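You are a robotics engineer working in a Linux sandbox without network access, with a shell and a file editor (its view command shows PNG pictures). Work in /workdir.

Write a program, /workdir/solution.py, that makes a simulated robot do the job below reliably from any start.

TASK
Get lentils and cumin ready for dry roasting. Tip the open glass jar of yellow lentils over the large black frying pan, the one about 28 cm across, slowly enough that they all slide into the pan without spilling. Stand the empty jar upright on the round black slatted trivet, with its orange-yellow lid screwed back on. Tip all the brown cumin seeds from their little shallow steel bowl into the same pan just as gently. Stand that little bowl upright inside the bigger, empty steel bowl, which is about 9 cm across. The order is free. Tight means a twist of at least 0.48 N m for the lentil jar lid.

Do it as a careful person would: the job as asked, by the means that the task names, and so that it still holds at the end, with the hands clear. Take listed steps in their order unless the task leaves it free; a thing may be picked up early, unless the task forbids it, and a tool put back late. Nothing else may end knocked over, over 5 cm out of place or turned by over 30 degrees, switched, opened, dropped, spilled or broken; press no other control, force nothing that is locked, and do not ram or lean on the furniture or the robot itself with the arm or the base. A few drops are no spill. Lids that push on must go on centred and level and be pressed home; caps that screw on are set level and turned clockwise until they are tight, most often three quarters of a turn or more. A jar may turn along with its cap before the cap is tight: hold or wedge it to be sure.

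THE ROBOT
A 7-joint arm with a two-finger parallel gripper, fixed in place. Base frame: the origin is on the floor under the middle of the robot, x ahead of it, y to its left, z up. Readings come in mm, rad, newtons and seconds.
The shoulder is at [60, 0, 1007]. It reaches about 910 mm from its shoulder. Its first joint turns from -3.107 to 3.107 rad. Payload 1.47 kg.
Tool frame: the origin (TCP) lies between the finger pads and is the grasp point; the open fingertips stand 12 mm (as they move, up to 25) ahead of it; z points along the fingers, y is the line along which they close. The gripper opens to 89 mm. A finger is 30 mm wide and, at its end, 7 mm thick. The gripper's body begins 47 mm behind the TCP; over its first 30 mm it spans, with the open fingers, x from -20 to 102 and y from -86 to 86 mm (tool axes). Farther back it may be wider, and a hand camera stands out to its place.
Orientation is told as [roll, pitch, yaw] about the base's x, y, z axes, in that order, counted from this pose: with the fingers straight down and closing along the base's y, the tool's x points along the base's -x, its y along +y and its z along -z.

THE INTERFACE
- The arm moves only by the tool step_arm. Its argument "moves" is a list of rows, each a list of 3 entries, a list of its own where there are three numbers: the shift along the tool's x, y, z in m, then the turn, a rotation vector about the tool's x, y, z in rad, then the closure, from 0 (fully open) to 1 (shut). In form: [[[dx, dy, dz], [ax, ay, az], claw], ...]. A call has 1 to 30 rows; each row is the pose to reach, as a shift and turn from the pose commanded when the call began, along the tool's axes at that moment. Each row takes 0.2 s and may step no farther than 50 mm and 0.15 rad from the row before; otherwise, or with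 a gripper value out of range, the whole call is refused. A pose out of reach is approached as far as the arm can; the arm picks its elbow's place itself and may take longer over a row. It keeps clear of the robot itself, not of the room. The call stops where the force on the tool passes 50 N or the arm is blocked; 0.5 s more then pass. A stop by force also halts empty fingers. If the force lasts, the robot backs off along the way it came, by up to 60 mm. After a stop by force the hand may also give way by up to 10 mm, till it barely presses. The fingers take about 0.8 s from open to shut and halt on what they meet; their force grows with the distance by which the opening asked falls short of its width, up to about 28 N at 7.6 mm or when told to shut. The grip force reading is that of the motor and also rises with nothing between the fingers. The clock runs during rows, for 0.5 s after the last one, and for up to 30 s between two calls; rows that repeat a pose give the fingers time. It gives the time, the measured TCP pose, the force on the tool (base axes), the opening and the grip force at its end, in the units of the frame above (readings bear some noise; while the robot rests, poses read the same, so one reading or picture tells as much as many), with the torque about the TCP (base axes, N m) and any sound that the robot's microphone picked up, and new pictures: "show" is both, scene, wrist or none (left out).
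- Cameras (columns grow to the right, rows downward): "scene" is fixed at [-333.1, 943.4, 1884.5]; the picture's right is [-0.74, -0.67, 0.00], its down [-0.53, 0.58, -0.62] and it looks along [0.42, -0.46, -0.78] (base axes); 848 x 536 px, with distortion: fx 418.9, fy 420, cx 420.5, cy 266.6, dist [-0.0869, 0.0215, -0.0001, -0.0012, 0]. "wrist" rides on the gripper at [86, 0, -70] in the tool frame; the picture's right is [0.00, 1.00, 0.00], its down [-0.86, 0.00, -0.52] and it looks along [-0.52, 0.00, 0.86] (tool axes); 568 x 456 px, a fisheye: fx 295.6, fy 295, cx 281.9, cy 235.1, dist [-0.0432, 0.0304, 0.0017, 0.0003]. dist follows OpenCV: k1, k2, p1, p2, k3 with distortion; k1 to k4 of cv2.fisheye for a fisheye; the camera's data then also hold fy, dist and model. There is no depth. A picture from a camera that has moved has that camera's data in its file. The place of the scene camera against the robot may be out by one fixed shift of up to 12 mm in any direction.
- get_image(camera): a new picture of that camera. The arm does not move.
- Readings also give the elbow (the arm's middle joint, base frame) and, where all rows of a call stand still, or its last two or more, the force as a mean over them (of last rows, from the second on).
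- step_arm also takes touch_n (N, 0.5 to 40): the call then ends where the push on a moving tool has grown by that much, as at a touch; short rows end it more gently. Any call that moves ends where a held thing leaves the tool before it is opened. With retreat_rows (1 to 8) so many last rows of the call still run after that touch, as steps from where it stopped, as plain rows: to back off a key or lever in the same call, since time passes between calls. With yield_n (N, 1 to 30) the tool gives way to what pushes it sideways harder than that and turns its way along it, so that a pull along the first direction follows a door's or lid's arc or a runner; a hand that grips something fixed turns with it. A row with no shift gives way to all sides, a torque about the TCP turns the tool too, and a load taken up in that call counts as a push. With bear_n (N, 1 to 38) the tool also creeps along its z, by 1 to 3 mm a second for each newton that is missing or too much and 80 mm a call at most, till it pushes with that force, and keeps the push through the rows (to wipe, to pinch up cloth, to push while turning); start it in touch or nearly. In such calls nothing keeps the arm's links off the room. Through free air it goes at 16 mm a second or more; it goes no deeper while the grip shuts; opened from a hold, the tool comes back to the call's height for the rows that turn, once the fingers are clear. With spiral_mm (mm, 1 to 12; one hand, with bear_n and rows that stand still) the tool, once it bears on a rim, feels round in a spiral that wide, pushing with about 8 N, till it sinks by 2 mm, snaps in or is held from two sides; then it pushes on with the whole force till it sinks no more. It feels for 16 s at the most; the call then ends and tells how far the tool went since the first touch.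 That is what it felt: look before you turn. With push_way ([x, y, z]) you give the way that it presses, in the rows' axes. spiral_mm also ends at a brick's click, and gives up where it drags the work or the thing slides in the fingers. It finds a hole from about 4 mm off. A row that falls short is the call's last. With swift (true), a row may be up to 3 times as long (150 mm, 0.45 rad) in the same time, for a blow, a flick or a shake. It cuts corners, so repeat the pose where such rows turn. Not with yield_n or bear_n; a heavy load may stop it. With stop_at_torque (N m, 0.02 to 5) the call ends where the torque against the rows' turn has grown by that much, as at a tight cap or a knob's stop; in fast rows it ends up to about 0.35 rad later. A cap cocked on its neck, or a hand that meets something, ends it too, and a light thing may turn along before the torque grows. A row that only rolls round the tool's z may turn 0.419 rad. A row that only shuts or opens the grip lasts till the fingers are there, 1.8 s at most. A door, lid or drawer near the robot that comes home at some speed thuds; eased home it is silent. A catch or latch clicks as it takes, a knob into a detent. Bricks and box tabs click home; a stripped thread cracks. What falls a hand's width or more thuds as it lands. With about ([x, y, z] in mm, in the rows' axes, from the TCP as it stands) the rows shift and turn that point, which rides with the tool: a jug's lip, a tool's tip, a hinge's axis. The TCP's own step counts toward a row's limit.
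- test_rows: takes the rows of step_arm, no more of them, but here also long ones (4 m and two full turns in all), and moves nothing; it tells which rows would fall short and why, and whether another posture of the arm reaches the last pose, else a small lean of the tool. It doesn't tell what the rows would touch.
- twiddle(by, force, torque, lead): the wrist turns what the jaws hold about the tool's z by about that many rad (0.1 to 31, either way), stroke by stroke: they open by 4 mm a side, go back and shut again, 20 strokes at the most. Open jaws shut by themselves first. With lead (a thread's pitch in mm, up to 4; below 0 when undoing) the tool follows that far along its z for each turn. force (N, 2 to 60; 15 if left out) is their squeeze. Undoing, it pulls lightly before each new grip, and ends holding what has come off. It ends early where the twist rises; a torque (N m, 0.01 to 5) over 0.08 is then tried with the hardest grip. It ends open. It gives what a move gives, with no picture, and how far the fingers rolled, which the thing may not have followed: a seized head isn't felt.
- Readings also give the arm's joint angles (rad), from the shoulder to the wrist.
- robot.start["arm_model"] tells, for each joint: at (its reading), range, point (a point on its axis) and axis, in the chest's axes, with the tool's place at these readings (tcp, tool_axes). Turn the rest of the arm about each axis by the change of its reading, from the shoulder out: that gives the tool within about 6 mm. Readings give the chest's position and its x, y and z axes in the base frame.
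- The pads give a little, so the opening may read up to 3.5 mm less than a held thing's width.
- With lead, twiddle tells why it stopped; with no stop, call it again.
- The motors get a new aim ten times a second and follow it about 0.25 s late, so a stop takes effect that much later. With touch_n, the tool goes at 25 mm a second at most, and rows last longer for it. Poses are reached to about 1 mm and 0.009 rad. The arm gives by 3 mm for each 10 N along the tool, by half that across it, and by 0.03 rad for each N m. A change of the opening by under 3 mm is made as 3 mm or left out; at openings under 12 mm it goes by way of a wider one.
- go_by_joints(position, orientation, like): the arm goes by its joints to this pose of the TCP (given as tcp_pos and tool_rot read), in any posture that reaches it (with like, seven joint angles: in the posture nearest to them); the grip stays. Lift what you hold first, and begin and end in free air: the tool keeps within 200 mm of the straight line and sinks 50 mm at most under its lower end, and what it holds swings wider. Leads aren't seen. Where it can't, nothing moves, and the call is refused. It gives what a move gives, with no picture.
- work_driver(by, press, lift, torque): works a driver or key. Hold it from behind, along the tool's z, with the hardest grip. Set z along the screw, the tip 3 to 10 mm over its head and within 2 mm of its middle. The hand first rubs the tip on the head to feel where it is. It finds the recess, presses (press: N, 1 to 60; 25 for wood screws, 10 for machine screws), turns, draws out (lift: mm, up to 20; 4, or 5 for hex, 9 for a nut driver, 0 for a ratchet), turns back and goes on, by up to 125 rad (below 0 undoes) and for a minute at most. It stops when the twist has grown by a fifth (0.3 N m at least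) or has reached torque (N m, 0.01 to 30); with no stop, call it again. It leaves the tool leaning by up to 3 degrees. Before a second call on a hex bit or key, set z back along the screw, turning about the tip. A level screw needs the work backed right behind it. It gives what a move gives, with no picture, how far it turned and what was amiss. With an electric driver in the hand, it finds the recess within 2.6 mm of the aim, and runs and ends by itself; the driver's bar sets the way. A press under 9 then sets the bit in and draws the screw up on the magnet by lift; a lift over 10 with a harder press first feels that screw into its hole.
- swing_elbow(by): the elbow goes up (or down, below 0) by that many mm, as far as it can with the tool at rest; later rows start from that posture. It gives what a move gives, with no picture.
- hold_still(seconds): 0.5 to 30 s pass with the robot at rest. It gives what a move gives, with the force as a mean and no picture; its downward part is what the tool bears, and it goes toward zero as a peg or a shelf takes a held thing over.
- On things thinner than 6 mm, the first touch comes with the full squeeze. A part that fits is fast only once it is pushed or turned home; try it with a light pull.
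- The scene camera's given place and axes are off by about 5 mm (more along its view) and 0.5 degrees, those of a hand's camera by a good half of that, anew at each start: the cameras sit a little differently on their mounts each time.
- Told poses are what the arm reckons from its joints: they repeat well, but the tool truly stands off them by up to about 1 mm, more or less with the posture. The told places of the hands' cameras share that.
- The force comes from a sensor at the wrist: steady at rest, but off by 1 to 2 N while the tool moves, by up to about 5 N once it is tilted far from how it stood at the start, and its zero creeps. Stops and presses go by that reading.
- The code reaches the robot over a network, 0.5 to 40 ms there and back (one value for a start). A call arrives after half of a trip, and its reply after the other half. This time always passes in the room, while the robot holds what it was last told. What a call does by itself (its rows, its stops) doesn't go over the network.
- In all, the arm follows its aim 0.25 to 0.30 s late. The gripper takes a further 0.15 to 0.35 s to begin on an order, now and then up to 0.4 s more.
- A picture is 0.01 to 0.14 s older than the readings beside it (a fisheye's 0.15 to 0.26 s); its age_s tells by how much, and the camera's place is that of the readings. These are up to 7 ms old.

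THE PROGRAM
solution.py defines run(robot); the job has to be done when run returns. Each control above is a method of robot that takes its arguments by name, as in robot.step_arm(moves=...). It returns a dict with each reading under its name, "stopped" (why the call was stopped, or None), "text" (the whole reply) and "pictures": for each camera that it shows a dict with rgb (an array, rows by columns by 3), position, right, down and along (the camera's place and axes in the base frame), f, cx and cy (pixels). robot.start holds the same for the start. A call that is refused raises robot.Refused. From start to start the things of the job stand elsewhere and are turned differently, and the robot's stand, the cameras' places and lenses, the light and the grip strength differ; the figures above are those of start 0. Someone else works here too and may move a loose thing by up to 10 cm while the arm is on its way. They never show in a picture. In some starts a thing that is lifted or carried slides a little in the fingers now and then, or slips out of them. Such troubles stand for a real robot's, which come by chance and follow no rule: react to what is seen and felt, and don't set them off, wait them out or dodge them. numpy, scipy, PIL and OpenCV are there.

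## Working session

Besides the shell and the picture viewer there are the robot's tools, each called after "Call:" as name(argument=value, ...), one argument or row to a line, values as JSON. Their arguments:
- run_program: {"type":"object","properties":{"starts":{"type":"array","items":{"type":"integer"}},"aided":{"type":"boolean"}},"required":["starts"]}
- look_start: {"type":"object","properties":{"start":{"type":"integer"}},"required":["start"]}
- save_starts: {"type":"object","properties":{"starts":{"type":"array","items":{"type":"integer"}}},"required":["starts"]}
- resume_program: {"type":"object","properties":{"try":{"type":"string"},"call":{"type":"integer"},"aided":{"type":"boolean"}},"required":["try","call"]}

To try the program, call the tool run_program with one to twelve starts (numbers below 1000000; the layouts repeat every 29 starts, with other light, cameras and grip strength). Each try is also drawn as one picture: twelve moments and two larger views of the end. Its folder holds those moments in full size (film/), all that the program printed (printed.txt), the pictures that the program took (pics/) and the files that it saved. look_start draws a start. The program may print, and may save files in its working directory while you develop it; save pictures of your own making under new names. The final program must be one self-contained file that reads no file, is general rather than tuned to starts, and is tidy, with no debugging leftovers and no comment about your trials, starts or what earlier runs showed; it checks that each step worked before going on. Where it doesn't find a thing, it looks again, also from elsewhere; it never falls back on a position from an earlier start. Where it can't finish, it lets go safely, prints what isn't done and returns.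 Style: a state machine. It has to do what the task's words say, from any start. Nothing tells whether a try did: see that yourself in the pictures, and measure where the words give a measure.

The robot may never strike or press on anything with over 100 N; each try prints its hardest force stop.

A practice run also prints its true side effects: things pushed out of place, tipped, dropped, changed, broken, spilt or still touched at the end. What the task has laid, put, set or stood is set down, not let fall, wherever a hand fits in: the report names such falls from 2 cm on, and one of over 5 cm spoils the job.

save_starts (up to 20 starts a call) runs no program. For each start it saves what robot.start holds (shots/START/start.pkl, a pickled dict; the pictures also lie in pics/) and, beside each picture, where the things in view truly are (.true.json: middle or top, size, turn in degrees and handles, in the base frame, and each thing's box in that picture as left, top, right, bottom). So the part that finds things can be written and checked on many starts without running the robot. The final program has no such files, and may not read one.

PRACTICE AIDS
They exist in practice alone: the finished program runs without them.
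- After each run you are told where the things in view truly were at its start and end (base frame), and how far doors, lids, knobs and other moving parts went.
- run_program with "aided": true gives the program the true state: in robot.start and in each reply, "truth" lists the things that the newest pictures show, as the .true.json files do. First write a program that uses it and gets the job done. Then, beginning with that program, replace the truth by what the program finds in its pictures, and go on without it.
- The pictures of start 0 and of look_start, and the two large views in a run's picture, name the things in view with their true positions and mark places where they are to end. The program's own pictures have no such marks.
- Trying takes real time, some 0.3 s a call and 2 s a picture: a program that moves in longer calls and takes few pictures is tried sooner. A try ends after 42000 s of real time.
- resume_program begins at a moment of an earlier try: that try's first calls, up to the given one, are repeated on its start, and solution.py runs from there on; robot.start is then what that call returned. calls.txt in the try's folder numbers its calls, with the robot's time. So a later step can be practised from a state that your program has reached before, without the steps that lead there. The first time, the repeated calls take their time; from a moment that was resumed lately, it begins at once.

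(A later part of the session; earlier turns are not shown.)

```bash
            raise Setback('the lid was moved')
        self.mount = tool.T @ np.append(np.mean(places, 0) - seen, distance * (LID.rim / radius - 1))

    def map_clutter(self, views):
        """Marks where the counter shows edges that belong to no thing of the job."""
        ticks = np.arange(-700., 700., 5.)
        self.grid = at(SHOULDER, 0) + np.dstack([*np.meshgrid(ticks, ticks), np.zeros((len(ticks),) * 2)])
        edges, looks = 0, 0.1
        for view in views:
            for kind, place in self.places.values():
                view.hide(outline(replace(kind, radius=kind.radius + 8), place))
            values, seen = view.sample(self.grid)
            edges, looks = edges + values[..., 2] * seen, looks + seen
        self.clutter = edges / looks

    # ------------------------------------------------------------ finding room

    def clearance(self, kind, grip, pose):
        points = pose.point + hand_outline(grip.opening) @ pose.axes.T
        return min(np.maximum(apart(points, place) - its.radius, points[:, 2] - COUNTER - its.base - its.height).min()
                   for its, place in self.others(kind))

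    def best_roll(self, kind, grip, place):
        return max(rad([0, 30, -30, 60, -60, 90, -90]),
                   key=lambda roll: min(self.clearance(kind, grip, grip.pose(place, roll=roll)), 20))

    def within_grip(self, kind, grip, place, margin):
        return reach(place) > SIDE_REACH and self.clearance(kind, grip, grip.pose(place)) > margin

    def free_spot(self, kind, grip):
        """The nearest bare spot, in the row of pan and trivet, where the hand can work on a thing."""
        grid, pan = self.grid[..., :2], self.place(PAN)
        row = self.place(TRIVET) - pan
        behind = np.array([-row[1], row[0]]) / np.linalg.norm(row)
        depth = (grid - pan) @ behind * np.sign((pan - SHOULDER) @ behind)
        along = (grid - pan) @ row / (row @ row)
        good = ((reach(grid) > SIDE_REACH + 20) & (reach(grid) < 580)
                & (depth > -60) & (depth < 110) & (along > 0) & (along < 1))
        for its, place in self.others(kind):
            good &= apart(grid, place) > kind.radius + its.radius + (45 if its is LID and kind is JAR else 25)
        cost = apart(grid, self.place(kind)) + 4000 * ndimage.uniform_filter(self.clutter, int(kind.radius / 2) + 2)
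        for spot in grid[good][np.argsort(cost[good])]:
            if self.within_grip(kind, grip, spot, 12):
                return spot
        raise Setback(f'there is no free spot for the {kind.name}')

    # ------------------------------------------------------------ handling

    def travel(self, pose, height=TRAVEL):
        arm = self.arm
        if not self.load and max(pose.lean, arm.pose.lean) > rad(40):
            arm.rise(TRAVEL + 50)
            arm.unfold(pose.raised_to(max(pose.height, TRAVEL + 50)))
        arm.travel(pose, height, 25. if self.load else 40.)
        self.check_load()

    def holds(self):
        return self.load is not None and self.arm.gap > self.load.grip.width[0] - 2

    def check_load(self):
        if self.load and not self.holds():
            raise Setback(f'the {self.load.kind.name} slipped out of the fingers')

    def take(self, kind, grip, roll=0.):
        arm, place = self.arm, self.place(kind)
        pose = grip.pose(place, kind.base, roll)
        self.travel(grip.above(pose))
        seen = self.look().locate(kind, place, 30, sure=0.3)
        if seen is None or apart(seen, place) > 5:
            raise Setback(f'the {kind.name} was moved')
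        arm.set_gap(grip.opening)
        arm.go(pose, 5., rest=1, touch_n=5)
        arm.set_gap(0)
        arm.nudge(rest=2)
        if not grip.width[0] < arm.gap < grip.width[1]:
            raise Setback(f'the fingers missed the {kind.name}')
        self.load = Load(kind, grip, pose, (outline(kind, place) - arm.point) @ arm.axes)

    def lift(self, by):
        self.arm.go(self.arm.pose.shifted(by * UP), 8., rest=1)
        self.check_load()

    def let_go(self, gap=None):
        grip, self.load = self.load.grip, None
        self.arm.set_gap(gap or grip.opening)
        self.arm.go(grip.above(self.arm.pose), 8.)
        self.arm.set_gap(OPEN)

    def set_down(self, pose, gap=None):
        """From above the pose, lowers the load till it stands, and lets go."""
        arm = self.arm
        arm.go(pose.raised_to(min(arm.pose.height, pose.height + 20)), 15.)
        touched = arm.touch_down(pose.height - 10)
        self.check_load()
        if not touched:
            raise Setback(f'the {self.load.kind.name} found nothing to stand on')
        self.let_go(gap)

    def stand_at(self, spot, height):
        kind, grip = self.load.kind, self.load.grip
        pose = grip.pose(spot, roll=self.load.taken_at.roll)
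        self.travel(pose.raised_to(height), height)
        self.note(kind, spot)
        self.set_down(pose)

    def shift(self, kind, top_grip, side_grip):
        """Moves a thing, low over the counter, to where it can be worked on."""
        place, spot = self.place(kind), self.free_spot(kind, side_grip)
        self.take(kind, top_grip, 0. if top_grip.lean else self.best_roll(kind, top_grip, place))
        way = np.linspace(place, spot, 20)
        lift = 12 + max([0] + [its.height for its, other in self.others(kind)
                               if apart(way, other).min() < its.radius + kind.radius + 25])
        self.lift(lift)
        self.stand_at(spot, top_grip.height + lift)

    def pour(self, first_roll, last_roll):
        """Tips the load over the pan. Nothing runs out before the first roll."""
        arm, lean = self.arm, self.load.grip.lean

        def over_pan(height, roll, lean):
            pose = facing(self.place(PAN), height, lean, roll, short=-25)
            return pose.shifted(30 * heading(pose.azimuth - np.pi / 2))

        self.travel(over_pan(165, 0, lean), self.load.grip.height + 80)
        for _ in range(3):
            arm.go(over_pan(165, first_roll, lean), 15., 0.06, rest=2)
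            expected, seen = self.place(PAN), self.look().locate(PAN, self.place(PAN), 130)
            if seen is None:
                raise Setback('the pan is not under the hand')
            if apart(seen, expected) < 15:
                break
            self.note(PAN, seen)
        self.check_load()
        arm.go(over_pan(140, first_roll - rad(35), rad(82)), 5., rad(2))
        arm.go(over_pan(140, last_roll, rad(84)), 5., rad(1.5), rest=8)
        arm.go(over_pan(165, 0, lean), 5., 0.12)
        self.check_load()

    def empty(self, kind, side_grip, first_roll, last_roll):
        self.take(kind, side_grip)
        self.lift(30)
        self.pour(first_roll, last_roll)
        self.stand_at(self.free_spot(kind, side_grip), side_grip.height + 80)

    def seat_lid(self, jar):
        """Lowers the held lid onto the neck, and feels for it if it lands on the rim."""
        arm = self.arm
        pose = facing(jar, LID_SEATED + 25, roll=rad(-150))
        self.travel(pose)
        arm.go(pose, rest=2)
        if not arm.touch_down(LID_SEATED - 8, 4.):
            raise Setback('the lid did not meet the jar')
        if arm.height > LID_SEATED + 4:
            arm.nudge(rest=2, bear_n=10, spiral_mm=5)
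        self.check_load()

    def screw_lid(self):
        """Turns the held lid clockwise till the jar turns with it; a light pull tests the thread."""
        arm = self.arm
        for _ in range(5):
            arm.nudge(rotation=-rad(60) * UP, rows=12, bear_n=15)
            arm.pose = replace(arm.pose, roll=arm.pose.roll + rad(60))
        arm.nudge(8 * UP, rows=3)

    def press_and_twist(self, jar):
        """Twists the lid with the fingertips while pressing so hard that the jar stays put."""
        arm, press, twists = self.arm, 45., []
        self.travel(facing(jar, TRAVEL, roll=rad(-60)))
        arm.set_gap(18)
        arm.go(arm.pose.raised_to(LID_PRESSED + 18), rest=3)
        free_force, free_torque = arm.force, arm.torque
        if not arm.touch_down(LID_PRESSED - 6, 4.) or arm.height > LID_PRESSED + 4:
            raise Setback('the lid does not sit on the jar')
        for _ in range(45):
            force, torque = arm.force - free_force, arm.torque - free_torque
            turning = force[2] > press - 4
            if turning:
                twists.append(torque[2])
                slipping = len(twists) > 5 and max(twists[-4:]) < max(twists[:-4]) + 0.01 and max(twists) > 0.35
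                if twists[-1] > TIGHT + 0.12 or slipping:
                    break
            arm.claw = 1 - min(arm.gap + 0.9, 30) / OPEN
            arm.nudge(np.append(0.3 * force[:2], np.clip(0.6 * (force[2] - press), -5, 5)),
                      np.append(0.02 * torque[:2], -rad(4) * turning), rest=1)
            arm.pose = replace(arm.pose, roll=arm.pose.roll + rad(4) * turning)
            if arm.height < LID_PRESSED - 8:
                break
        arm.nudge(45 * UP, rows=6)
        return max(twists, default=0.)

    def recover(self):
        """Leaves the hand empty and clear; a load goes back to where it was taken."""
        arm = self.arm
        if self.holds():
            pose = self.load.taken_at
            height = arm.pose.height if apart(arm.point, pose.point) < 20 else max(TRAVEL, arm.pose.height)
            arm.rise(height)
            arm.go(replace(arm.pose, lean=pose.lean, roll=pose.roll))
            arm.travel(pose.raised_to(height), height, 25.)
            self.set_down(pose)
        self.load = None
        arm.set_gap(OPEN if arm.height > TRAVEL - 10 else arm.gap + 12)
        arm.rise(TRAVEL, 10.)
        arm.set_gap(OPEN)

    # ------------------------------------------------------------ states: each returns the next one

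    def survey(self):
        azimuth = float(np.clip(bearing(self.arm.point), rad(-25), rad(95)))
        if not any(self.arm.unfold(facing(polar(azimuth + by, 420), 310)) for by in (0, -0.4, 0.4, -0.8)):
            raise Setback('the arm cannot turn to the counter')
        views = self.sweep()
        for kind in (LID, JAR, TRIVET, CUMIN, PAN, STEEL_BOWL):
            if self.search(kind, views[:4]) is None:
                self.find(kind)
            if kind is LID:
                self.calibrate()
            views.append(self.view)
        self.map_clutter(views)
        return self.empty_jar

    def empty_jar(self):
        jar = self.find(JAR)
        if self.view.covered(JAR, jar, 33, 0.35) < 20:
            self.to_do.pop('lentils', None)
            return self.cap_jar
        if self.within_grip(JAR, JAR_SIDE, jar, 6):
            self.empty(JAR, JAR_SIDE, rad(-55), rad(-163))
        else:
            self.shift(JAR, JAR_TOP, JAR_SIDE)
        return self.empty_jar

    def cap_jar(self):
        if reach(self.find(JAR)) > 600:
            self.shift(JAR, JAR_TOP, JAR_SIDE)
        lid = self.find(LID)
        self.take(LID, LID_TOP, self.best_roll(LID, LID_TOP, lid))
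        self.lift(30)
        self.seat_lid(self.find(JAR))
        self.screw_lid()
        del self.places[LID.name]
        self.let_go()
        return self.tighten_lid

    def tighten_lid(self):
        twist = self.press_and_twist(self.find(CAPPED_JAR))
        if twist < TIGHT + 0.04:
            raise Setback(f'the lid took only {twist:.2f} N m')
        print(f'The lid took {twist:.2f} N m.')
        self.to_do.pop('lid', None)
        return self.stand_jar

    def stand_jar(self):
        self.find(TRIVET)
        self.find(CAPPED_JAR)
        self.take(CAPPED_JAR, JAR_TOP)
        self.lift(30)
        trivet = self.find(TRIVET)
        pose = JAR_TOP.pose(trivet, TRIVET.height)
        self.travel(pose.raised_to(TRAVEL))
        self.set_down(pose)
        jar = self.inspect(JAR_ON_TRIVET, trivet)
        if jar is None or apart(jar, trivet) > 40:
            raise Setback('the jar is not on the trivet')
        self.to_do.pop('jar', None)
        return self.empty_bowl

    def empty_bowl(self):
        bowl = self.find(self.places[CUMIN.name][0])
        kind = self.places[CUMIN.name][0]
        if self.view.covered(kind, bowl, 22, 0.25) < 15:
            self.to_do.pop('cumin', None)
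            return self.nest_bowl
        if self.within_grip(kind, BOWL_SIDE, bowl, 5):
            self.empty(kind, BOWL_SIDE, rad(-30), rad(-150))
            self.note(LITTLE_BOWL, self.place(kind))
        else:
            self.shift(kind, BOWL_TOP, BOWL_SIDE)
        return self.empty_bowl

    def nest_bowl(self):
        self.find(STEEL_BOWL)
        self.find(LITTLE_BOWL)
        self.take(LITTLE_BOWL, BOWL_WALL)
        self.lift(30)
        steel = self.find(STEEL_BOWL)
        pose = replace(BOWL_WALL, aside=WALL_OFFSET).pose(steel, 12)
        self.travel(pose.raised_to(pose.height + 50))
        self.set_down(pose, gap=12)
        bowl = self.inspect(NESTED_BOWL, steel)
        if bowl is None or apart(bowl, steel) > 20:
            raise Setback('the little bowl is not in the steel bowl')
        self.to_do.pop('bowl', None)
        return None

    # ------------------------------------------------------------ the state machine

    def run(self):
        instead = {self.empty_jar: self.empty_bowl, self.cap_jar: self.empty_bowl,
                   self.tighten_lid: self.stand_jar, self.stand_jar: self.empty_bowl}
        state, tries = self.survey, {}
        while state:
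            tries[state] = tries.get(state, 0) + 1
            if tries[state] > MAX_TRIES:
                state = instead.get(state)
                continue
            try:
                state = state()
            except (Setback, self.robot.Refused) as setback:
                print(f'{state.__name__}: {setback}')
                self.recover()
        self.arm.rise(300)
        print('Not done: ' + '; '.join(self.to_do.values()) + '.' if self.to_do else 'The job is done.')


def run(robot):
    Job(robot).run()
EOF
cat > dev/hook.py <<'EOF'

# ---- development hook
import json as _json, pickle as _pickle, sys as _sys, time as _time
_STD={'time_s','tcp_pos','tool_rot','contact_force','mean force','torque','finger_gap','grip_force','joint angles','elbow','chest position','chest axes','truth',"joints allow a turn about the tool's z of"}
_N={'lentil jar':'jar','lentil jar lid':'lid','cumin bowl':'cumin','steel serving bowl':'steel','trivet':'trivet','frying pan':'pan'}
class _Spy:
    def __init__(s,robot):
        s.r=robot; s.start=robot.start; s.Refused=robot.Refused; s.T={}; s.f=open('trace.txt','w'); s.n=0; s.looks=[]; s.job=None; s.upd(robot.start)
    def upd(s,r):
        ch=[]
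        for x in r.get('truth',[]) or []:
            n=_N.get(x['name'])
            if not n: continue
            o=s.T.get(n)
            if o is None or np.abs(np.array(o['centre'])-x['centre']).max()>1 or abs(o['tilt']-x['tilt'])>1 or abs((o['yaw']-x['yaw']+180)%360-180)>1:
                ch.append('%s %s y%d t%d'%(n,[int(v) for v in x['centre']],x['yaw'],x['tilt'])); s.T[n]=x
        return '; '.join(ch)
    def __getattr__(s,name):
        def call(**kw):
            r=getattr(s.r,name)(**kw); s.n+=1
            fr=_sys._getframe(1); st=[]
            while fr and fr.f_code.co_name!='run': st.append(fr.f_code.co_name); fr=fr.f_back
            st=[x for x in st if x[0]!='<' and x!='follow'][::-1]
            ex=[l[:160] for l in r['text'].split('\n') if l.split(':')[0] not in _STD and l.strip() and not l.startswith('stopped in row') and name!='get_image']
            ch=s.upd(r)
            if name=='get_image':
                p=dict(r['pictures']['wrist']); p['png']=cv2.imencode('.png',p.pop('rgb'))[1]; j=s.job
                s.looks.append(dict(n=s.n,tag='/'.join(st),pic=p,tcp=j.arm.point,axes=j.arm.axes,gap=j.arm.gap,mount=j.mount.copy(),truth=dict(s.T),load=None if not j.load else j.load.shape,places={k:v[1] for k,v in j.places.items()}))
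                s.f.write('%d look %s %s\n'%(s.n,'/'.join(st),ch))
            else:
                s.f.write('%d %.0fs %s %s F%s T%s g%.1f q%s %s %s | %s\n'%(s.n,r['time_s'],'/'.join(st),[round(v,1) for v in r['tcp_pos']],[round(v,1) for v in r.get('mean force',r['contact_force'])],r['torque'][2],r['finger_gap'],[round(v,1) for v in r['joint angles']],'STOP:'+r['stopped'][:70] if r['stopped'] else '',ex or '',ch))
            s.f.flush()
            return r
        return call
def run(robot):
    spy=_Spy(robot); job=Job(spy); spy.job=job
    try: job.run()
    finally: _pickle.dump(spy.looks,open('looks.pkl','wb'))
EOF
cat dev/main.py dev/hook.py > solution.py; python3 -c "import solution"; python3 --version
```

```text
Python 3.13.15
```

```bash
cd /workdir; wc dev/main.py dev/hook.py; cat dev/main.py
```

```text
  872  4235 37777 dev/main.py
   38   197  2555 dev/hook.py
  910  4432 40332 total
"""Tips the lentils and the cumin into the frying pan and puts the jar and the little bowl away.

Lengths are in mm and angles in rad. A "height" is counted from the counter top.
Every thing of the job is round, so the wrist camera finds it as a level circle of known size.
"""
from dataclasses import dataclass, replace

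import cv2
import numpy as np
from scipy import ndimage
from scipy.optimize import least_squares
from scipy.spatial.transform import Rotation

rad = np.radians
UP = np.array([0., 0., 1.])
TOOL_ZERO = np.diag([-1., 1., -1.])     # the tool's axes at roll = pitch = yaw = 0
SHOULDER = np.array([60., 0.])
CAMERA = np.array([86., 0., -70.])      # in the tool's axes
OPEN = 89.
COUNTER = 915.
TRAVEL = 175.                           # at this height the fingers pass over everything
SIDE_REACH = 440.                       # nearer than this the arm cannot fold for a side grip
TIGHT = 0.48                            # N m
MAX_TRIES = 6


class Setback(Exception):
    """A step did not work out; its state is begun afresh."""


# ---------------------------------------------------------------- geometry

def turn(vector):
    return Rotation.from_rotvec(vector).as_matrix()


def turn_vector(matrix):
    return Rotation.from_matrix(matrix).as_rotvec()


def heading(azimuth):
    return np.array([np.cos(azimuth), np.sin(azimuth), 0.])


def bearing(point):
    return np.arctan2(point[1] - SHOULDER[1], point[0] - SHOULDER[0])


def apart(a, b):
    return np.linalg.norm(np.asarray(a)[..., :2] - np.asarray(b)[..., :2], axis=-1)


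def reach(point):
    return apart(point, SHOULDER)


def at(place, height):
    return np.array([place[0], place[1], COUNTER + height])


def polar(azimuth, distance, height=0.):
    return at(SHOULDER, height) + distance * heading(azimuth)


SPOKES = np.array([heading(a) for a in np.linspace(0, 2 * np.pi, 96, endpoint=False)])


def rings(place, height, radii):
    """Points on level circles, as [radius, spoke, xyz]; the height may differ by spoke."""
    return at(place, 0) + np.reshape(height, (-1, 1)) * UP + np.reshape(radii, (-1, 1, 1)) * SPOKES


@dataclass(frozen=True)
class Pose:
    """A tool pose. With no lean the fingers point down; they lean out towards the azimuth."""
    point: np.ndarray
    azimuth: float
    lean: float = 0.
    roll: float = 0.

    @property
    def axes(self):
        return (turn([0, 0, self.azimuth]) @ turn([0, -self.lean, 0])
                @ np.diag([1., -1., -1.]) @ turn([0, 0, self.roll]))

    @property
    def height(self):
        return self.point[2] - COUNTER

    def shifted(self, by):
        return replace(self, point=self.point + by)

    def raised_to(self, height):
        return replace(self, point=at(self.point, height))


def facing(place, height, lean=0., roll=0., short=0.):
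    """The pose at a place, or that much short of it, with the hand in line with the shoulder."""
    azimuth = bearing(place)
    return Pose(at(place, height) - short * heading(azimuth), azimuth, lean, roll)


def camera_over(place, height, lean=rad(20), short=0.):
    pose = facing(place, height, lean, short=short)
    return pose.shifted(-pose.axes @ CAMERA)


def between(a, b, step, angle, arc):
    """Rows from one pose to another, in a line or in an arc round the shoulder."""
    swing = abs(b.azimuth - a.azimuth) + abs(b.lean - a.lean) + abs(b.roll - a.roll)
    length = np.linalg.norm(b.point - a.point) * (1.3 if arc else 1)
    poses = []
    for t in np.linspace(0, 1, int(np.ceil(max(length / step, swing / angle, 1))) + 1)[1:]:
        def mix(of):
            return of(a) + t * (of(b) - of(a))
        point = mix(lambda p: p.point)
        if arc:
            point = polar(mix(lambda p: bearing(p.point)), mix(lambda p: reach(p.point)), point[2] - COUNTER)
        poses.append(Pose(point, mix(lambda p: p.azimuth), mix(lambda p: p.lean), mix(lambda p: p.roll)))
    return poses


def fingertip(gap):
    """How far the fingertips stand ahead of the TCP."""
    return 25 - 13 * (gap / OPEN) ** 3


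def hand_outline(gap):
    """Points on the outside of fingers, gripper and wrist, in the tool's axes."""
    half = gap / 2
    slices = np.array([(fingertip(gap), -15, 15, half + 7), (-25, -15, 15, half + 28),
                       (-47, -20, 20, half + 42), (-77, -20, 102, half + 42),
                       (-90, -38, 102, 50), (-170, -45, 45, 50)])
    points = [(x, y * width, z)
              for a, b in zip(slices, slices[1:]) for z, low, high, width in np.linspace(a, b, 5)
              for x in (low, high) for y in np.linspace(-1, 1, 9)]
    return np.array(points + [(-120, y, z) for y in (-45, 0, 45) for z in (-200, -245, -290)])


# ---------------------------------------------------------------- the things

ANY = (-9, 9)
WARM_INSIDE, DARK_INSIDE = (0, -1), (1, 0)


@dataclass(frozen=True)
class Band:
    """A ring of a thing, with its range of log brightness and log warmth against its surround."""
    height: float
    radii: tuple
    bright: tuple = ANY
    warm: tuple = ANY


@dataclass(frozen=True)
class Kind:
    """The size of a thing, and how it looks in one of its conditions."""
    name: str
    radius: float
    height: float
    rim: float                  # radius of the circle that is looked for
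    rim_height: float
    edge: tuple                 # how brightness and warmth change outward across that circle
    bands: tuple
    alone: bool = True          # it has bare counter round it
    base: float = 0.            # height of what it stands on


NEUTRAL = (-0.25, 0.2)
PAN = Kind('frying pan', 140, 50, 138.5, 50, DARK_INSIDE,
           (Band(50, (115, 132), (-9, -0.15), NEUTRAL),), alone=False)
TRIVET = Kind('trivet', 90, 18, 89.3, 18, DARK_INSIDE, (Band(18, (60, 87), (-9, -0.15), NEUTRAL),))
LID = Kind('lid', 34.5, 15, 34, 15, WARM_INSIDE, (Band(15, (5, 31), (-0.6, 9), (0.3, 9)),))
JAR = Kind('jar', 39, 123, 34.5, 106, WARM_INSIDE, (Band(106, (32, 33.5), warm=(0.12, 9)),))
CAPPED_JAR = Kind('jar', 39, 127, 34, 127, WARM_INSIDE, (Band(127, (5, 31), warm=(0.3, 9)),), alone=False)
CUMIN = Kind('little bowl', 31, 22, 29.5, 22, (1, -0.5), (Band(15, (3, 22), (-9, -0.4), (0.2, 0.7)),))
LITTLE_BOWL = Kind('little bowl', 31, 22, 30, 22, DARK_INSIDE, (Band(22, (3, 27), warm=(-0.25, 0.7)),))
STEEL_BOWL = Kind('steel bowl', 44, 40, 43, 40, DARK_INSIDE,
                  (Band(40, (3, 40), warm=NEUTRAL), Band(4, (36.5, 39), bright=(-9, -0.2))))
JAR_ON_TRIVET = replace(CAPPED_JAR, base=TRIVET.height)
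NESTED_BOWL = replace(LITTLE_BOWL, base=4, alone=False)


def outline(kind, place):
    return np.vstack([rings(place, kind.base + h, kind.radius + 2)[0] for h in (0, kind.height)])


# ---------------------------------------------------------------- seeing

class View:
    """A wrist picture as log brightness, log warmth (red over blue) and marks of edges."""

    def __init__(self, picture, tcp, tool, gap, mount):
        self.picture = picture
        self.origin = picture['position'] + tool @ mount
        self.axes = np.column_stack([picture['right'], picture['down'], picture['along']])
        log = np.log(cv2.GaussianBlur(picture['rgb'].astype(np.float32), (0, 0), 0.9) + 12)
        colour = np.dstack([log.mean(2), log[..., 0] - log[..., 2]])
        slope = np.sqrt(sum((g ** 2).sum(2) for g in self.slopes(colour)))
        self.layers = np.dstack([colour, slope > max(0.04, 3 * np.median(slope))])
        self.clear = np.zeros(slope.shape, np.uint8)
        cv2.circle(self.clear, (int(picture['cx']), int(picture['cy'])), int(picture['f']), 1, -1)
        self.clear[int(picture['cy'] + 0.58 * picture['f']):] = 0
        half, tip = gap / 2, fingertip(gap) + 2
        finger = ((half - 2, tip), (half + 9, tip), (half - 2, -30), (half + 20, -20))
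        link = ((half, -18), (half + 36, -28), (half + 36, -50), (half / 2, -50))
        for side in (-1, 1):
            for part in (finger, link):
                self.hide(tcp + np.array([(x, side * y, z) for x in (-15, 17) for y, z in part]) @ tool.T)

    @staticmethod
    def slopes(image):
        return [cv2.Sobel(image, cv2.CV_32F, *way, scale=1 / 8) for way in ((1, 0), (0, 1))]

    def pixels(self, points):
        p = self.picture
        local = (points - self.origin) @ self.axes
        side = np.hypot(local[..., 0], local[..., 1]) + 1e-9
        angle = np.arctan2(side, local[..., 2])
        scale = angle * np.polyval([*p['dist'][::-1], 1], np.minimum(angle, 1.3) ** 2) / side
        return (local[..., :2] * scale[..., None] * [p['f'], p['fy']] + [p['cx'], p['cy']]).astype(np.float32)

    def hide(self, points):
        cv2.fillConvexPoly(self.clear, cv2.convexHull(self.pixels(points).astype(np.int32)), 0)

    def sample(self, points):
        """The layers at a 2-D array of points, and which of the points are in view."""
        pixels = self.pixels(points)
        return (cv2.remap(self.layers, pixels, None, cv2.INTER_LINEAR, borderMode=cv2.BORDER_REPLICATE),
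                cv2.remap(self.clear, pixels, None, cv2.INTER_NEAREST) > 0)

    def pixel_size(self, place, height):
        return np.linalg.norm(at(place, height) - self.origin) / self.picture['f']

    def near_side(self, kind, place):
        """The spokes on which the camera sees the thing's outer wall."""
        return SPOKES @ (self.origin - at(place, 0)) > kind.radius

    def circles(self, kind, place, within):
        """Centres of circles like the rim, each with the share of its visible part that is edge."""
        height = kind.base + kind.rim_height
        step = max(self.pixel_size(place, height), kind.rim / 40)
        ticks = np.arange(-within - kind.rim, within + kind.rim, step)
        grid = at(place, height) + np.dstack([*np.meshgrid(ticks, ticks), np.zeros((len(ticks),) * 2)])
        plan, seen = self.sample(grid)
        gx, gy = self.slopes(plan[..., :2])
        weight = seen / ((gx ** 2 + gy ** 2).sum(2) + 0.02 ** 2)
        size = int(kind.rim / step) + 4
        v, u = np.mgrid[-size:size + 1, -size:size + 1]
        ring = np.exp(-0.5 * (np.hypot(u, v) - kind.rim / step) ** 2)
        ring, twice = ring / ring.sum(), 2 * np.arctan2(v, u)

        def gather(image, kernel):
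            return cv2.filter2D(image.astype(np.float32), -1, kernel, borderType=cv2.BORDER_CONSTANT)
        share = (gather((gx ** 2 - gy ** 2).sum(2) * weight, ring * np.cos(twice))
                 + gather(2 * (gx * gy).sum(2) * weight, ring * np.sin(twice)))
        share /= np.maximum(gather(seen, ring), 0.7 if kind.alone else 0.4)
        peaks = (share == ndimage.maximum_filter(share, 7)) & (share > 0.25) & (apart(grid, place) < within)
        return [(share[peaks][k], grid[peaks][k][:2]) for k in np.argsort(-share[peaks])[:12]]

    def surround(self, kind, place):
        height = kind.base + np.where(self.near_side(kind, place), 0, kind.height)
        values, seen = self.sample(rings(place, height, kind.radius + np.arange(8, 26, 2)))
        return values[seen]

    def likeness(self, kind, place):
        """From 0 to 1: how well the colours at a place suit the kind."""
        around = self.surround(kind, place)
        if len(around) < 100:
            return 0.
        score = np.clip(2 - 4 * around[:, 2].mean(), 0.2, 1) if kind.alone else 1.
        for band in kind.bands:
            values, seen = self.sample(rings(place, kind.base + band.height, np.linspace(*band.radii, 6)))
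            if not seen.any():
                return 0.
            contrast = np.median(values[seen], 0) - np.median(around, 0)
            for value, (low, high) in zip(contrast, (band.bright, band.warm)):
                score *= np.clip(1 + min(value - low, high - value) / 0.1, 0.3, 1)
        return score

    def fit(self, kind, place):
        """Centre and radius of the rim, from its edge along the spokes."""
        height, radius = kind.base + kind.rim_height, kind.rim
        for width in np.array([4., 3., 2.]) * max(1, self.pixel_size(place, height)):
            radii = radius + np.linspace(-width, width, 31)
            outer, seen = self.sample(rings(place, height, radii + 0.7))
            step = (outer - self.sample(rings(place, height, radii - 0.7))[0])[..., :2] @ kind.edge
            use = seen.all(0) & (step.max(0) > 0.02) & ~self.near_side(kind, place)
            if use.sum() < 20:
                break
            spokes, found = SPOKES[use, :2], radii[step.argmax(0)][use]
            *shift, radius = least_squares(
                lambda v: np.append(spokes @ v[:2] + v[2] - found, 2 * (v[2] - kind.rim)),
                [0, 0, radius], loss='soft_l1', f_scale=0.4).x
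            place = place + shift
        return place, radius

    def sightings(self, kind, place, within):
        """(score, place) of all that might be the thing, best first."""
        found = [(share * self.likeness(kind, centre), centre)
                 for share, centre in self.circles(kind, place, within)]
        return sorted(found, key=lambda sighting: -sighting[0])

    def locate(self, kind, place, within, sure=0.45):
        found = self.sightings(kind, place, within)
        return self.fit(kind, found[0][1])[0] if found and found[0][0] > sure else None

    def covered(self, kind, place, radius, warmth):
        """The area (mm2) of a vessel's floor that has the warm colour of food."""
        radii = np.arange(0.5, radius)
        values, seen = self.sample(rings(place, 5, radii))
        warm = seen & (values[..., 1] - np.median(self.surround(kind, place)[:, 1]) > warmth)
        return warm.mean(1) @ (2 * np.pi * radii)


# ---------------------------------------------------------------- moving

class Arm:
    def __init__(self, robot):
        self.robot, self.reply = robot, robot.start
        self.claw = 0.
        self.pose = None        # the pose last aimed at

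    @property
    def point(self):
        return np.array(self.reply['tcp_pos'], float)

    @property
    def axes(self):
        return Rotation.from_euler('xyz', self.reply['tool_rot']).as_matrix() @ TOOL_ZERO

    @property
    def height(self):
        return self.point[2] - COUNTER

    @property
    def gap(self):
        return self.reply['finger_gap']

    @property
    def force(self):
        return np.array(self.reply.get('mean force', self.reply['contact_force']))

    @property
    def torque(self):
        return np.array(self.reply['torque'])

    def row(self, shift, rotation):
        """A row of step_arm from a shift and a turn in the base's axes."""
        return [(self.axes.T @ shift / 1000).tolist(), (self.axes.T @ rotation).tolist(), self.claw]

    def unfold(self, pose):
        """Goes to a pose by the joints, with the elbow up and the wrist untwisted."""
        like = [pose.azimuth, 0, 0, 1.6 + 0.7 * pose.lean, 0, 1.5 - 1.7 * pose.lean, pose.roll]
        angles = Rotation.from_matrix(pose.axes @ TOOL_ZERO.T).as_euler('xyz')
< truncated lines 360-536 >
...nd, guess)) is not None:
                    return place
        return None

    def find(self, kind):
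        """Where a thing is now. With an empty hand the whole counter is searched if need be."""
        place = self.inspect(kind, self.place(kind)) if kind.name in self.places else None
        for again in (False, True):
            if place is None and not self.load:
                place = self.search(kind, self.sweep(again))
        if place is None:
            raise Setback(f'the {kind.name} is not to be seen')
        return place

    def calibrate(self):
        """Measures the camera's error on the lid: between opposite views it cancels."""
        self.mount = np.zeros(3)
        seen, radius = self.view.fit(LID, self.find(LID))
        tool, distance = self.arm.axes, self.view.origin[2] - COUNTER - LID.height
        places = []
        for roll in rad([-90, 90]):
            self.travel(facing(seen, TRAVEL, roll=roll))
            places.append(self.look().locate(LID, seen, 20))
        if any(place is None for place in places):
            raise Setback('the lid was moved')
        self.mount = tool.T @ np.append(np.mean(places, 0) - seen, distance * (LID.rim / radius - 1))

    def map_clutter(self, views):
        """Marks where the counter shows edges that belong to no thing of the job."""
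        ticks = np.arange(-700., 700., 5.)
        self.grid = at(SHOULDER, 0) + np.dstack([*np.meshgrid(ticks, ticks), np.zeros((len(ticks),) * 2)])
        edges, looks = 0, 0.1
        for view in views:
            for kind, place in self.places.values():
                view.hide(outline(replace(kind, radius=kind.radius + 8), place))
            values, seen = view.sample(self.grid)
            edges, looks = edges + values[..., 2] * seen, looks + seen
        self.clutter = edges / looks

    # ------------------------------------------------------------ finding room

    def clearance(self, kind, grip, pose):
        points = pose.point + hand_outline(grip.opening) @ pose.axes.T
        return min(np.maximum(apart(points, place) - its.radius, points[:, 2] - COUNTER - its.base - its.height).min()
                   for its, place in self.others(kind))

    def best_roll(self, kind, grip, place):
        return max(rad([0, 30, -30, 60, -60, 90, -90]),
                   key=lambda roll: min(self.clearance(kind, grip, grip.pose(place, roll=roll)), 20))

    def within_grip(self, kind, grip, place, margin):
        return reach(place) > SIDE_REACH and self.clearance(kind, grip, grip.pose(place)) > margin

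    def free_spot(self, kind, grip):
        """The nearest bare spot, in the row of pan and trivet, where the hand can work on a thing."""
        grid, pan = self.grid[..., :2], self.place(PAN)
        row = self.place(TRIVET) - pan
        behind = np.array([-row[1], row[0]]) / np.linalg.norm(row)
        depth = (grid - pan) @ behind * np.sign((pan - SHOULDER) @ behind)
        along = (grid - pan) @ row / (row @ row)
        good = ((reach(grid) > SIDE_REACH + 20) & (reach(grid) < 580)
                & (depth > -60) & (depth < 110) & (along > 0) & (along < 1))
        for its, place in self.others(kind):
            good &= apart(grid, place) > kind.radius + its.radius + (45 if its is LID and kind is JAR else 25)
        cost = apart(grid, self.place(kind)) + 4000 * ndimage.uniform_filter(self.clutter, int(kind.radius / 2) + 2)
        for spot in grid[good][np.argsort(cost[good])]:
            if self.within_grip(kind, grip, spot, 12):
                return spot
        raise Setback(f'there is no free spot for the {kind.name}')

    # ------------------------------------------------------------ handling

    def travel(self, pose, height=TRAVEL):
        arm = self.arm
        if not self.load and max(pose.lean, arm.pose.lean) > rad(40):
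            arm.rise(TRAVEL + 50)
            arm.unfold(pose.raised_to(max(pose.height, TRAVEL + 50)))
        arm.travel(pose, height, 25. if self.load else 40.)
        self.check_load()

    def holds(self):
        return self.load is not None and self.arm.gap > self.load.grip.width[0] - 2

    def check_load(self):
        if self.load and not self.holds():
            raise Setback(f'the {self.load.kind.name} slipped out of the fingers')

    def take(self, kind, grip, roll=0.):
        arm, place = self.arm, self.place(kind)
        pose = grip.pose(place, kind.base, roll)
        self.travel(grip.above(pose))
        seen = self.look().locate(kind, place, 30, sure=0.3)
        if seen is None or apart(seen, place) > 5:
            raise Setback(f'the {kind.name} was moved')
        arm.set_gap(grip.opening)
        arm.go(pose, 5., rest=1, touch_n=5)
        arm.set_gap(0)
        arm.nudge(rest=2)
        if not grip.width[0] < arm.gap < grip.width[1]:
            raise Setback(f'the fingers missed the {kind.name}')
        self.load = Load(kind, grip, pose, (outline(kind, place) - arm.point) @ arm.axes)

    def lift(self, by):
        self.arm.go(self.arm.pose.shifted(by * UP), 8., rest=1)
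        self.check_load()

    def let_go(self, gap=None):
        grip, self.load = self.load.grip, None
        self.arm.set_gap(gap or grip.opening)
        self.arm.go(grip.above(self.arm.pose), 8.)
        self.arm.set_gap(OPEN)

    def set_down(self, pose, gap=None):
        """From above the pose, lowers the load till it stands, and lets go."""
        arm = self.arm
        arm.go(pose.raised_to(min(arm.pose.height, pose.height + 20)), 15.)
        touched = arm.touch_down(pose.height - 10)
        self.check_load()
        if not touched:
            raise Setback(f'the {self.load.kind.name} found nothing to stand on')
        self.let_go(gap)

    def stand_at(self, spot, height):
        kind, grip = self.load.kind, self.load.grip
        pose = grip.pose(spot, roll=self.load.taken_at.roll)
        self.travel(pose.raised_to(height), height)
        self.note(kind, spot)
        self.set_down(pose)

    def shift(self, kind, top_grip, side_grip):
        """Moves a thing, low over the counter, to where it can be worked on."""
        place, spot = self.place(kind), self.free_spot(kind, side_grip)
        self.take(kind, top_grip, 0. if top_grip.lean else self.best_roll(kind, top_grip, place))
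        way = np.linspace(place, spot, 20)
        lift = 12 + max([0] + [its.height for its, other in self.others(kind)
                               if apart(way, other).min() < its.radius + kind.radius + 25])
        self.lift(lift)
        self.stand_at(spot, top_grip.height + lift)

    def pour(self, first_roll, last_roll):
        """Tips the load over the pan. Nothing runs out before the first roll."""
        arm, lean = self.arm, self.load.grip.lean

        def over_pan(height, roll, lean):
            pose = facing(self.place(PAN), height, lean, roll, short=-25)
            return pose.shifted(30 * heading(pose.azimuth - np.pi / 2))

        self.travel(over_pan(165, 0, lean), self.load.grip.height + 80)
        for _ in range(3):
            arm.go(over_pan(165, first_roll, lean), 15., 0.06, rest=2)
            expected, seen = self.place(PAN), self.look().locate(PAN, self.place(PAN), 130)
            if seen is None:
                raise Setback('the pan is not under the hand')
            if apart(seen, expected) < 15:
                break
            self.note(PAN, seen)
        self.check_load()
        arm.go(over_pan(140, first_roll - rad(35), rad(82)), 5., rad(2))
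        arm.go(over_pan(140, last_roll, rad(84)), 5., rad(1.5), rest=8)
        arm.go(over_pan(165, 0, lean), 5., 0.12)
        self.check_load()

    def empty(self, kind, side_grip, first_roll, last_roll):
        self.take(kind, side_grip)
        self.lift(30)
        self.pour(first_roll, last_roll)
        self.stand_at(self.free_spot(kind, side_grip), side_grip.height + 80)

    def seat_lid(self, jar):
        """Lowers the held lid onto the neck, and feels for it if it lands on the rim."""
        arm = self.arm
        pose = facing(jar, LID_SEATED + 25, roll=rad(-150))
        self.travel(pose)
        arm.go(pose, rest=2)
        if not arm.touch_down(LID_SEATED - 8, 4.):
            raise Setback('the lid did not meet the jar')
        if arm.height > LID_SEATED + 4:
            arm.nudge(rest=2, bear_n=10, spiral_mm=5)
        self.check_load()

    def screw_lid(self):
        """Turns the held lid clockwise till the jar turns with it; a light pull tests the thread."""
        arm = self.arm
        for _ in range(5):
            arm.nudge(rotation=-rad(60) * UP, rows=12, bear_n=15)
            arm.pose = replace(arm.pose, roll=arm.pose.roll + rad(60))
        arm.nudge(8 * UP, rows=3)

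    def press_and_twist(self, jar):
        """Twists the lid with the fingertips while pressing so hard that the jar stays put."""
        arm, press, twists = self.arm, 45., []
        self.travel(facing(jar, TRAVEL, roll=rad(-60)))
        arm.set_gap(18)
        arm.go(arm.pose.raised_to(LID_PRESSED + 18), rest=3)
        free_force, free_torque = arm.force, arm.torque
        if not arm.touch_down(LID_PRESSED - 6, 4.) or arm.height > LID_PRESSED + 4:
            raise Setback('the lid does not sit on the jar')
        for _ in range(45):
            force, torque = arm.force - free_force, arm.torque - free_torque
            turning = force[2] > press - 4
            if turning:
                twists.append(torque[2])
                slipping = len(twists) > 5 and max(twists[-4:]) < max(twists[:-4]) + 0.01 and max(twists) > 0.35
                if twists[-1] > TIGHT + 0.12 or slipping:
                    break
            arm.claw = 1 - min(arm.gap + 0.9, 30) / OPEN
            arm.nudge(np.append(0.3 * force[:2], np.clip(0.6 * (force[2] - press), -5, 5)),
                      np.append(0.02 * torque[:2], -rad(4) * turning), rest=1)
            arm.pose = replace(arm.pose, roll=arm.pose.roll + rad(4) * turning)
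            if arm.height < LID_PRESSED - 8:
                break
        arm.nudge(45 * UP, rows=6)
        return max(twists, default=0.)

    def recover(self):
        """Leaves the hand empty and clear; a load goes back to where it was taken."""
        arm = self.arm
        if self.holds():
            pose = self.load.taken_at
            height = arm.pose.height if apart(arm.point, pose.point) < 20 else max(TRAVEL, arm.pose.height)
            arm.rise(height)
            arm.go(replace(arm.pose, lean=pose.lean, roll=pose.roll))
            arm.travel(pose.raised_to(height), height, 25.)
            self.set_down(pose)
        self.load = None
        arm.set_gap(OPEN if arm.height > TRAVEL - 10 else arm.gap + 12)
        arm.rise(TRAVEL, 10.)
        arm.set_gap(OPEN)

    # ------------------------------------------------------------ states: each returns the next one

    def survey(self):
        azimuth = float(np.clip(bearing(self.arm.point), rad(-25), rad(95)))
        if not any(self.arm.unfold(facing(polar(azimuth + by, 420), 310)) for by in (0, -0.4, 0.4, -0.8)):
            raise Setback('the arm cannot turn to the counter')
        views = self.sweep()
        for kind in (LID, JAR, TRIVET, CUMIN, PAN, STEEL_BOWL):
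            if self.search(kind, views[:4]) is None:
                self.find(kind)
            if kind is LID:
                self.calibrate()
            views.append(self.view)
        self.map_clutter(views)
        return self.empty_jar

    def empty_jar(self):
        jar = self.find(JAR)
        if self.view.covered(JAR, jar, 33, 0.35) < 20:
            self.to_do.pop('lentils', None)
            return self.cap_jar
        if self.within_grip(JAR, JAR_SIDE, jar, 6):
            self.empty(JAR, JAR_SIDE, rad(-55), rad(-163))
        else:
            self.shift(JAR, JAR_TOP, JAR_SIDE)
        return self.empty_jar

    def cap_jar(self):
        if reach(self.find(JAR)) > 600:
            self.shift(JAR, JAR_TOP, JAR_SIDE)
        lid = self.find(LID)
        self.take(LID, LID_TOP, self.best_roll(LID, LID_TOP, lid))
        self.lift(30)
        self.seat_lid(self.find(JAR))
        self.screw_lid()
        del self.places[LID.name]
        self.let_go()
        return self.tighten_lid

    def tighten_lid(self):
        twist = self.press_and_twist(self.find(CAPPED_JAR))
        if twist < TIGHT + 0.04:
            raise Setback(f'the lid took only {twist:.2f} N m')
        print(f'The lid took {twist:.2f} N m.')
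        self.to_do.pop('lid', None)
        return self.stand_jar

    def stand_jar(self):
        self.find(TRIVET)
        self.find(CAPPED_JAR)
        self.take(CAPPED_JAR, JAR_TOP)
        self.lift(30)
        trivet = self.find(TRIVET)
        pose = JAR_TOP.pose(trivet, TRIVET.height)
        self.travel(pose.raised_to(TRAVEL))
        self.set_down(pose)
        jar = self.inspect(JAR_ON_TRIVET, trivet)
        if jar is None or apart(jar, trivet) > 40:
            raise Setback('the jar is not on the trivet')
        self.to_do.pop('jar', None)
        return self.empty_bowl

    def empty_bowl(self):
        bowl = self.find(self.places[CUMIN.name][0])
        kind = self.places[CUMIN.name][0]
        if self.view.covered(kind, bowl, 22, 0.25) < 15:
            self.to_do.pop('cumin', None)
            return self.nest_bowl
        if self.within_grip(kind, BOWL_SIDE, bowl, 5):
            self.empty(kind, BOWL_SIDE, rad(-30), rad(-150))
            self.note(LITTLE_BOWL, self.place(kind))
        else:
            self.shift(kind, BOWL_TOP, BOWL_SIDE)
        return self.empty_bowl

    def nest_bowl(self):
        self.find(STEEL_BOWL)
        self.find(LITTLE_BOWL)
        self.take(LITTLE_BOWL, BOWL_WALL)
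        self.lift(30)
        steel = self.find(STEEL_BOWL)
        pose = replace(BOWL_WALL, aside=WALL_OFFSET).pose(steel, 12)
        self.travel(pose.raised_to(pose.height + 50))
        self.set_down(pose, gap=12)
        bowl = self.inspect(NESTED_BOWL, steel)
        if bowl is None or apart(bowl, steel) > 20:
            raise Setback('the little bowl is not in the steel bowl')
        self.to_do.pop('bowl', None)
        return None

    # ------------------------------------------------------------ the state machine

    def run(self):
        instead = {self.empty_jar: self.empty_bowl, self.cap_jar: self.empty_bowl,
                   self.tighten_lid: self.stand_jar, self.stand_jar: self.empty_bowl}
        state, tries = self.survey, {}
        while state:
            tries[state] = tries.get(state, 0) + 1
            if tries[state] > MAX_TRIES:
                state = instead.get(state)
                continue
            try:
                state = state()
            except (Setback, self.robot.Refused) as setback:
                print(f'{state.__name__}: {setback}')
                self.recover()
        self.arm.rise(300)
        print('Not done: ' + '; '.join(self.to_do.values()) + '.' if self.to_do else 'The job is done.')


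def run(robot):
    Job(robot).run()
```

```bash
cd /workdir; cat dev/hook.py; ls runs; ls dev
```

```text
# ---- development hook
import json as _json, pickle as _pickle, sys as _sys, time as _time
_STD={'time_s','tcp_pos','tool_rot','contact_force','mean force','torque','finger_gap','grip_force','joint angles','elbow','chest position','chest axes','truth',"joints allow a turn about the tool's z of"}
_N={'lentil jar':'jar','lentil jar lid':'lid','cumin bowl':'cumin','steel serving bowl':'steel','trivet':'trivet','frying pan':'pan'}
class _Spy:
    def __init__(s,robot):
        s.r=robot; s.start=robot.start; s.Refused=robot.Refused; s.T={}; s.f=open('trace.txt','w'); s.n=0; s.looks=[]; s.job=None; s.upd(robot.start)
    def upd(s,r):
        ch=[]
        for x in r.get('truth',[]) or []:
            n=_N.get(x['name'])
            if not n: continue
            o=s.T.get(n)
            if o is None or np.abs(np.array(o['centre'])-x['centre']).max()>1 or abs(o['tilt']-x['tilt'])>1 or abs((o['yaw']-x['yaw']+180)%360-180)>1:
                ch.append('%s %s y%d t%d'%(n,[int(v) for v in x['centre']],x['yaw'],x['tilt'])); s.T[n]=x
        return '; '.join(ch)
    def __getattr__(s,name):
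        def call(**kw):
            r=getattr(s.r,name)(**kw); s.n+=1
            fr=_sys._getframe(1); st=[]
            while fr and fr.f_code.co_name!='run': st.append(fr.f_code.co_name); fr=fr.f_back
            st=[x for x in st if x[0]!='<' and x!='follow'][::-1]
            ex=[l[:160] for l in r['text'].split('\n') if l.split(':')[0] not in _STD and l.strip() and not l.startswith('stopped in row') and name!='get_image']
            ch=s.upd(r)
            if name=='get_image':
                p=dict(r['pictures']['wrist']); p['png']=cv2.imencode('.png',p.pop('rgb'))[1]; j=s.job
                s.looks.append(dict(n=s.n,tag='/'.join(st),pic=p,tcp=j.arm.point,axes=j.arm.axes,gap=j.arm.gap,mount=j.mount.copy(),truth=dict(s.T),load=None if not j.load else j.load.shape,places={k:v[1] for k,v in j.places.items()}))
                s.f.write('%d look %s %s\n'%(s.n,'/'.join(st),ch))
            else:
                s.f.write('%d %.0fs %s %s F%s T%s g%.1f q%s %s %s | %s\n'%(s.n,r['time_s'],'/'.join(st),[round(v,1) for v in r['tcp_pos']],[round(v,1) for v in r.get('mean force',r['contact_force'])],r['torque'][2],r['finger_gap'],[round(v,1) for v in r['joint angles']],'STOP:'+r['stopped'][:70] if r['stopped'] else '',ex or '',ch))
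            s.f.flush()
            return r
        return call
def run(robot):
    spy=_Spy(robot); job=Job(spy); spy.job=job
    try: job.run()
    finally: _pickle.dump(spy.looks,open('looks.pkl','wb'))
003_start0
004_start0
005_start0
006_start0
007_start0
008_start0
009_start0
010_start0
011_start0
012_start0
013_start0
014_start0
015_start0
016_start0
017_start0
018_start0
019_start19
020_start1
020_start2
021_start116
021_start117
021_start118
021_start119
021_start120
021_start121
021_start122
021_start123
021_start124
021_start125
021_start126
021_start127
022_start0
arm.py
base.py
clear.py
data.py
e1.py
e10.py
e11.py
e12.py
e13.py
e14.py
e15.py
e16.py
e17.py
e2.py
e3.py
e4.py
e5.py
e6.py
e7.py
e8.py
e9.py
hook.py
layout.py
main.py
mont.py
reach.py
sight.py
t1.py
t2.py
t3.py
t4.py
t5.py
t6.py
```

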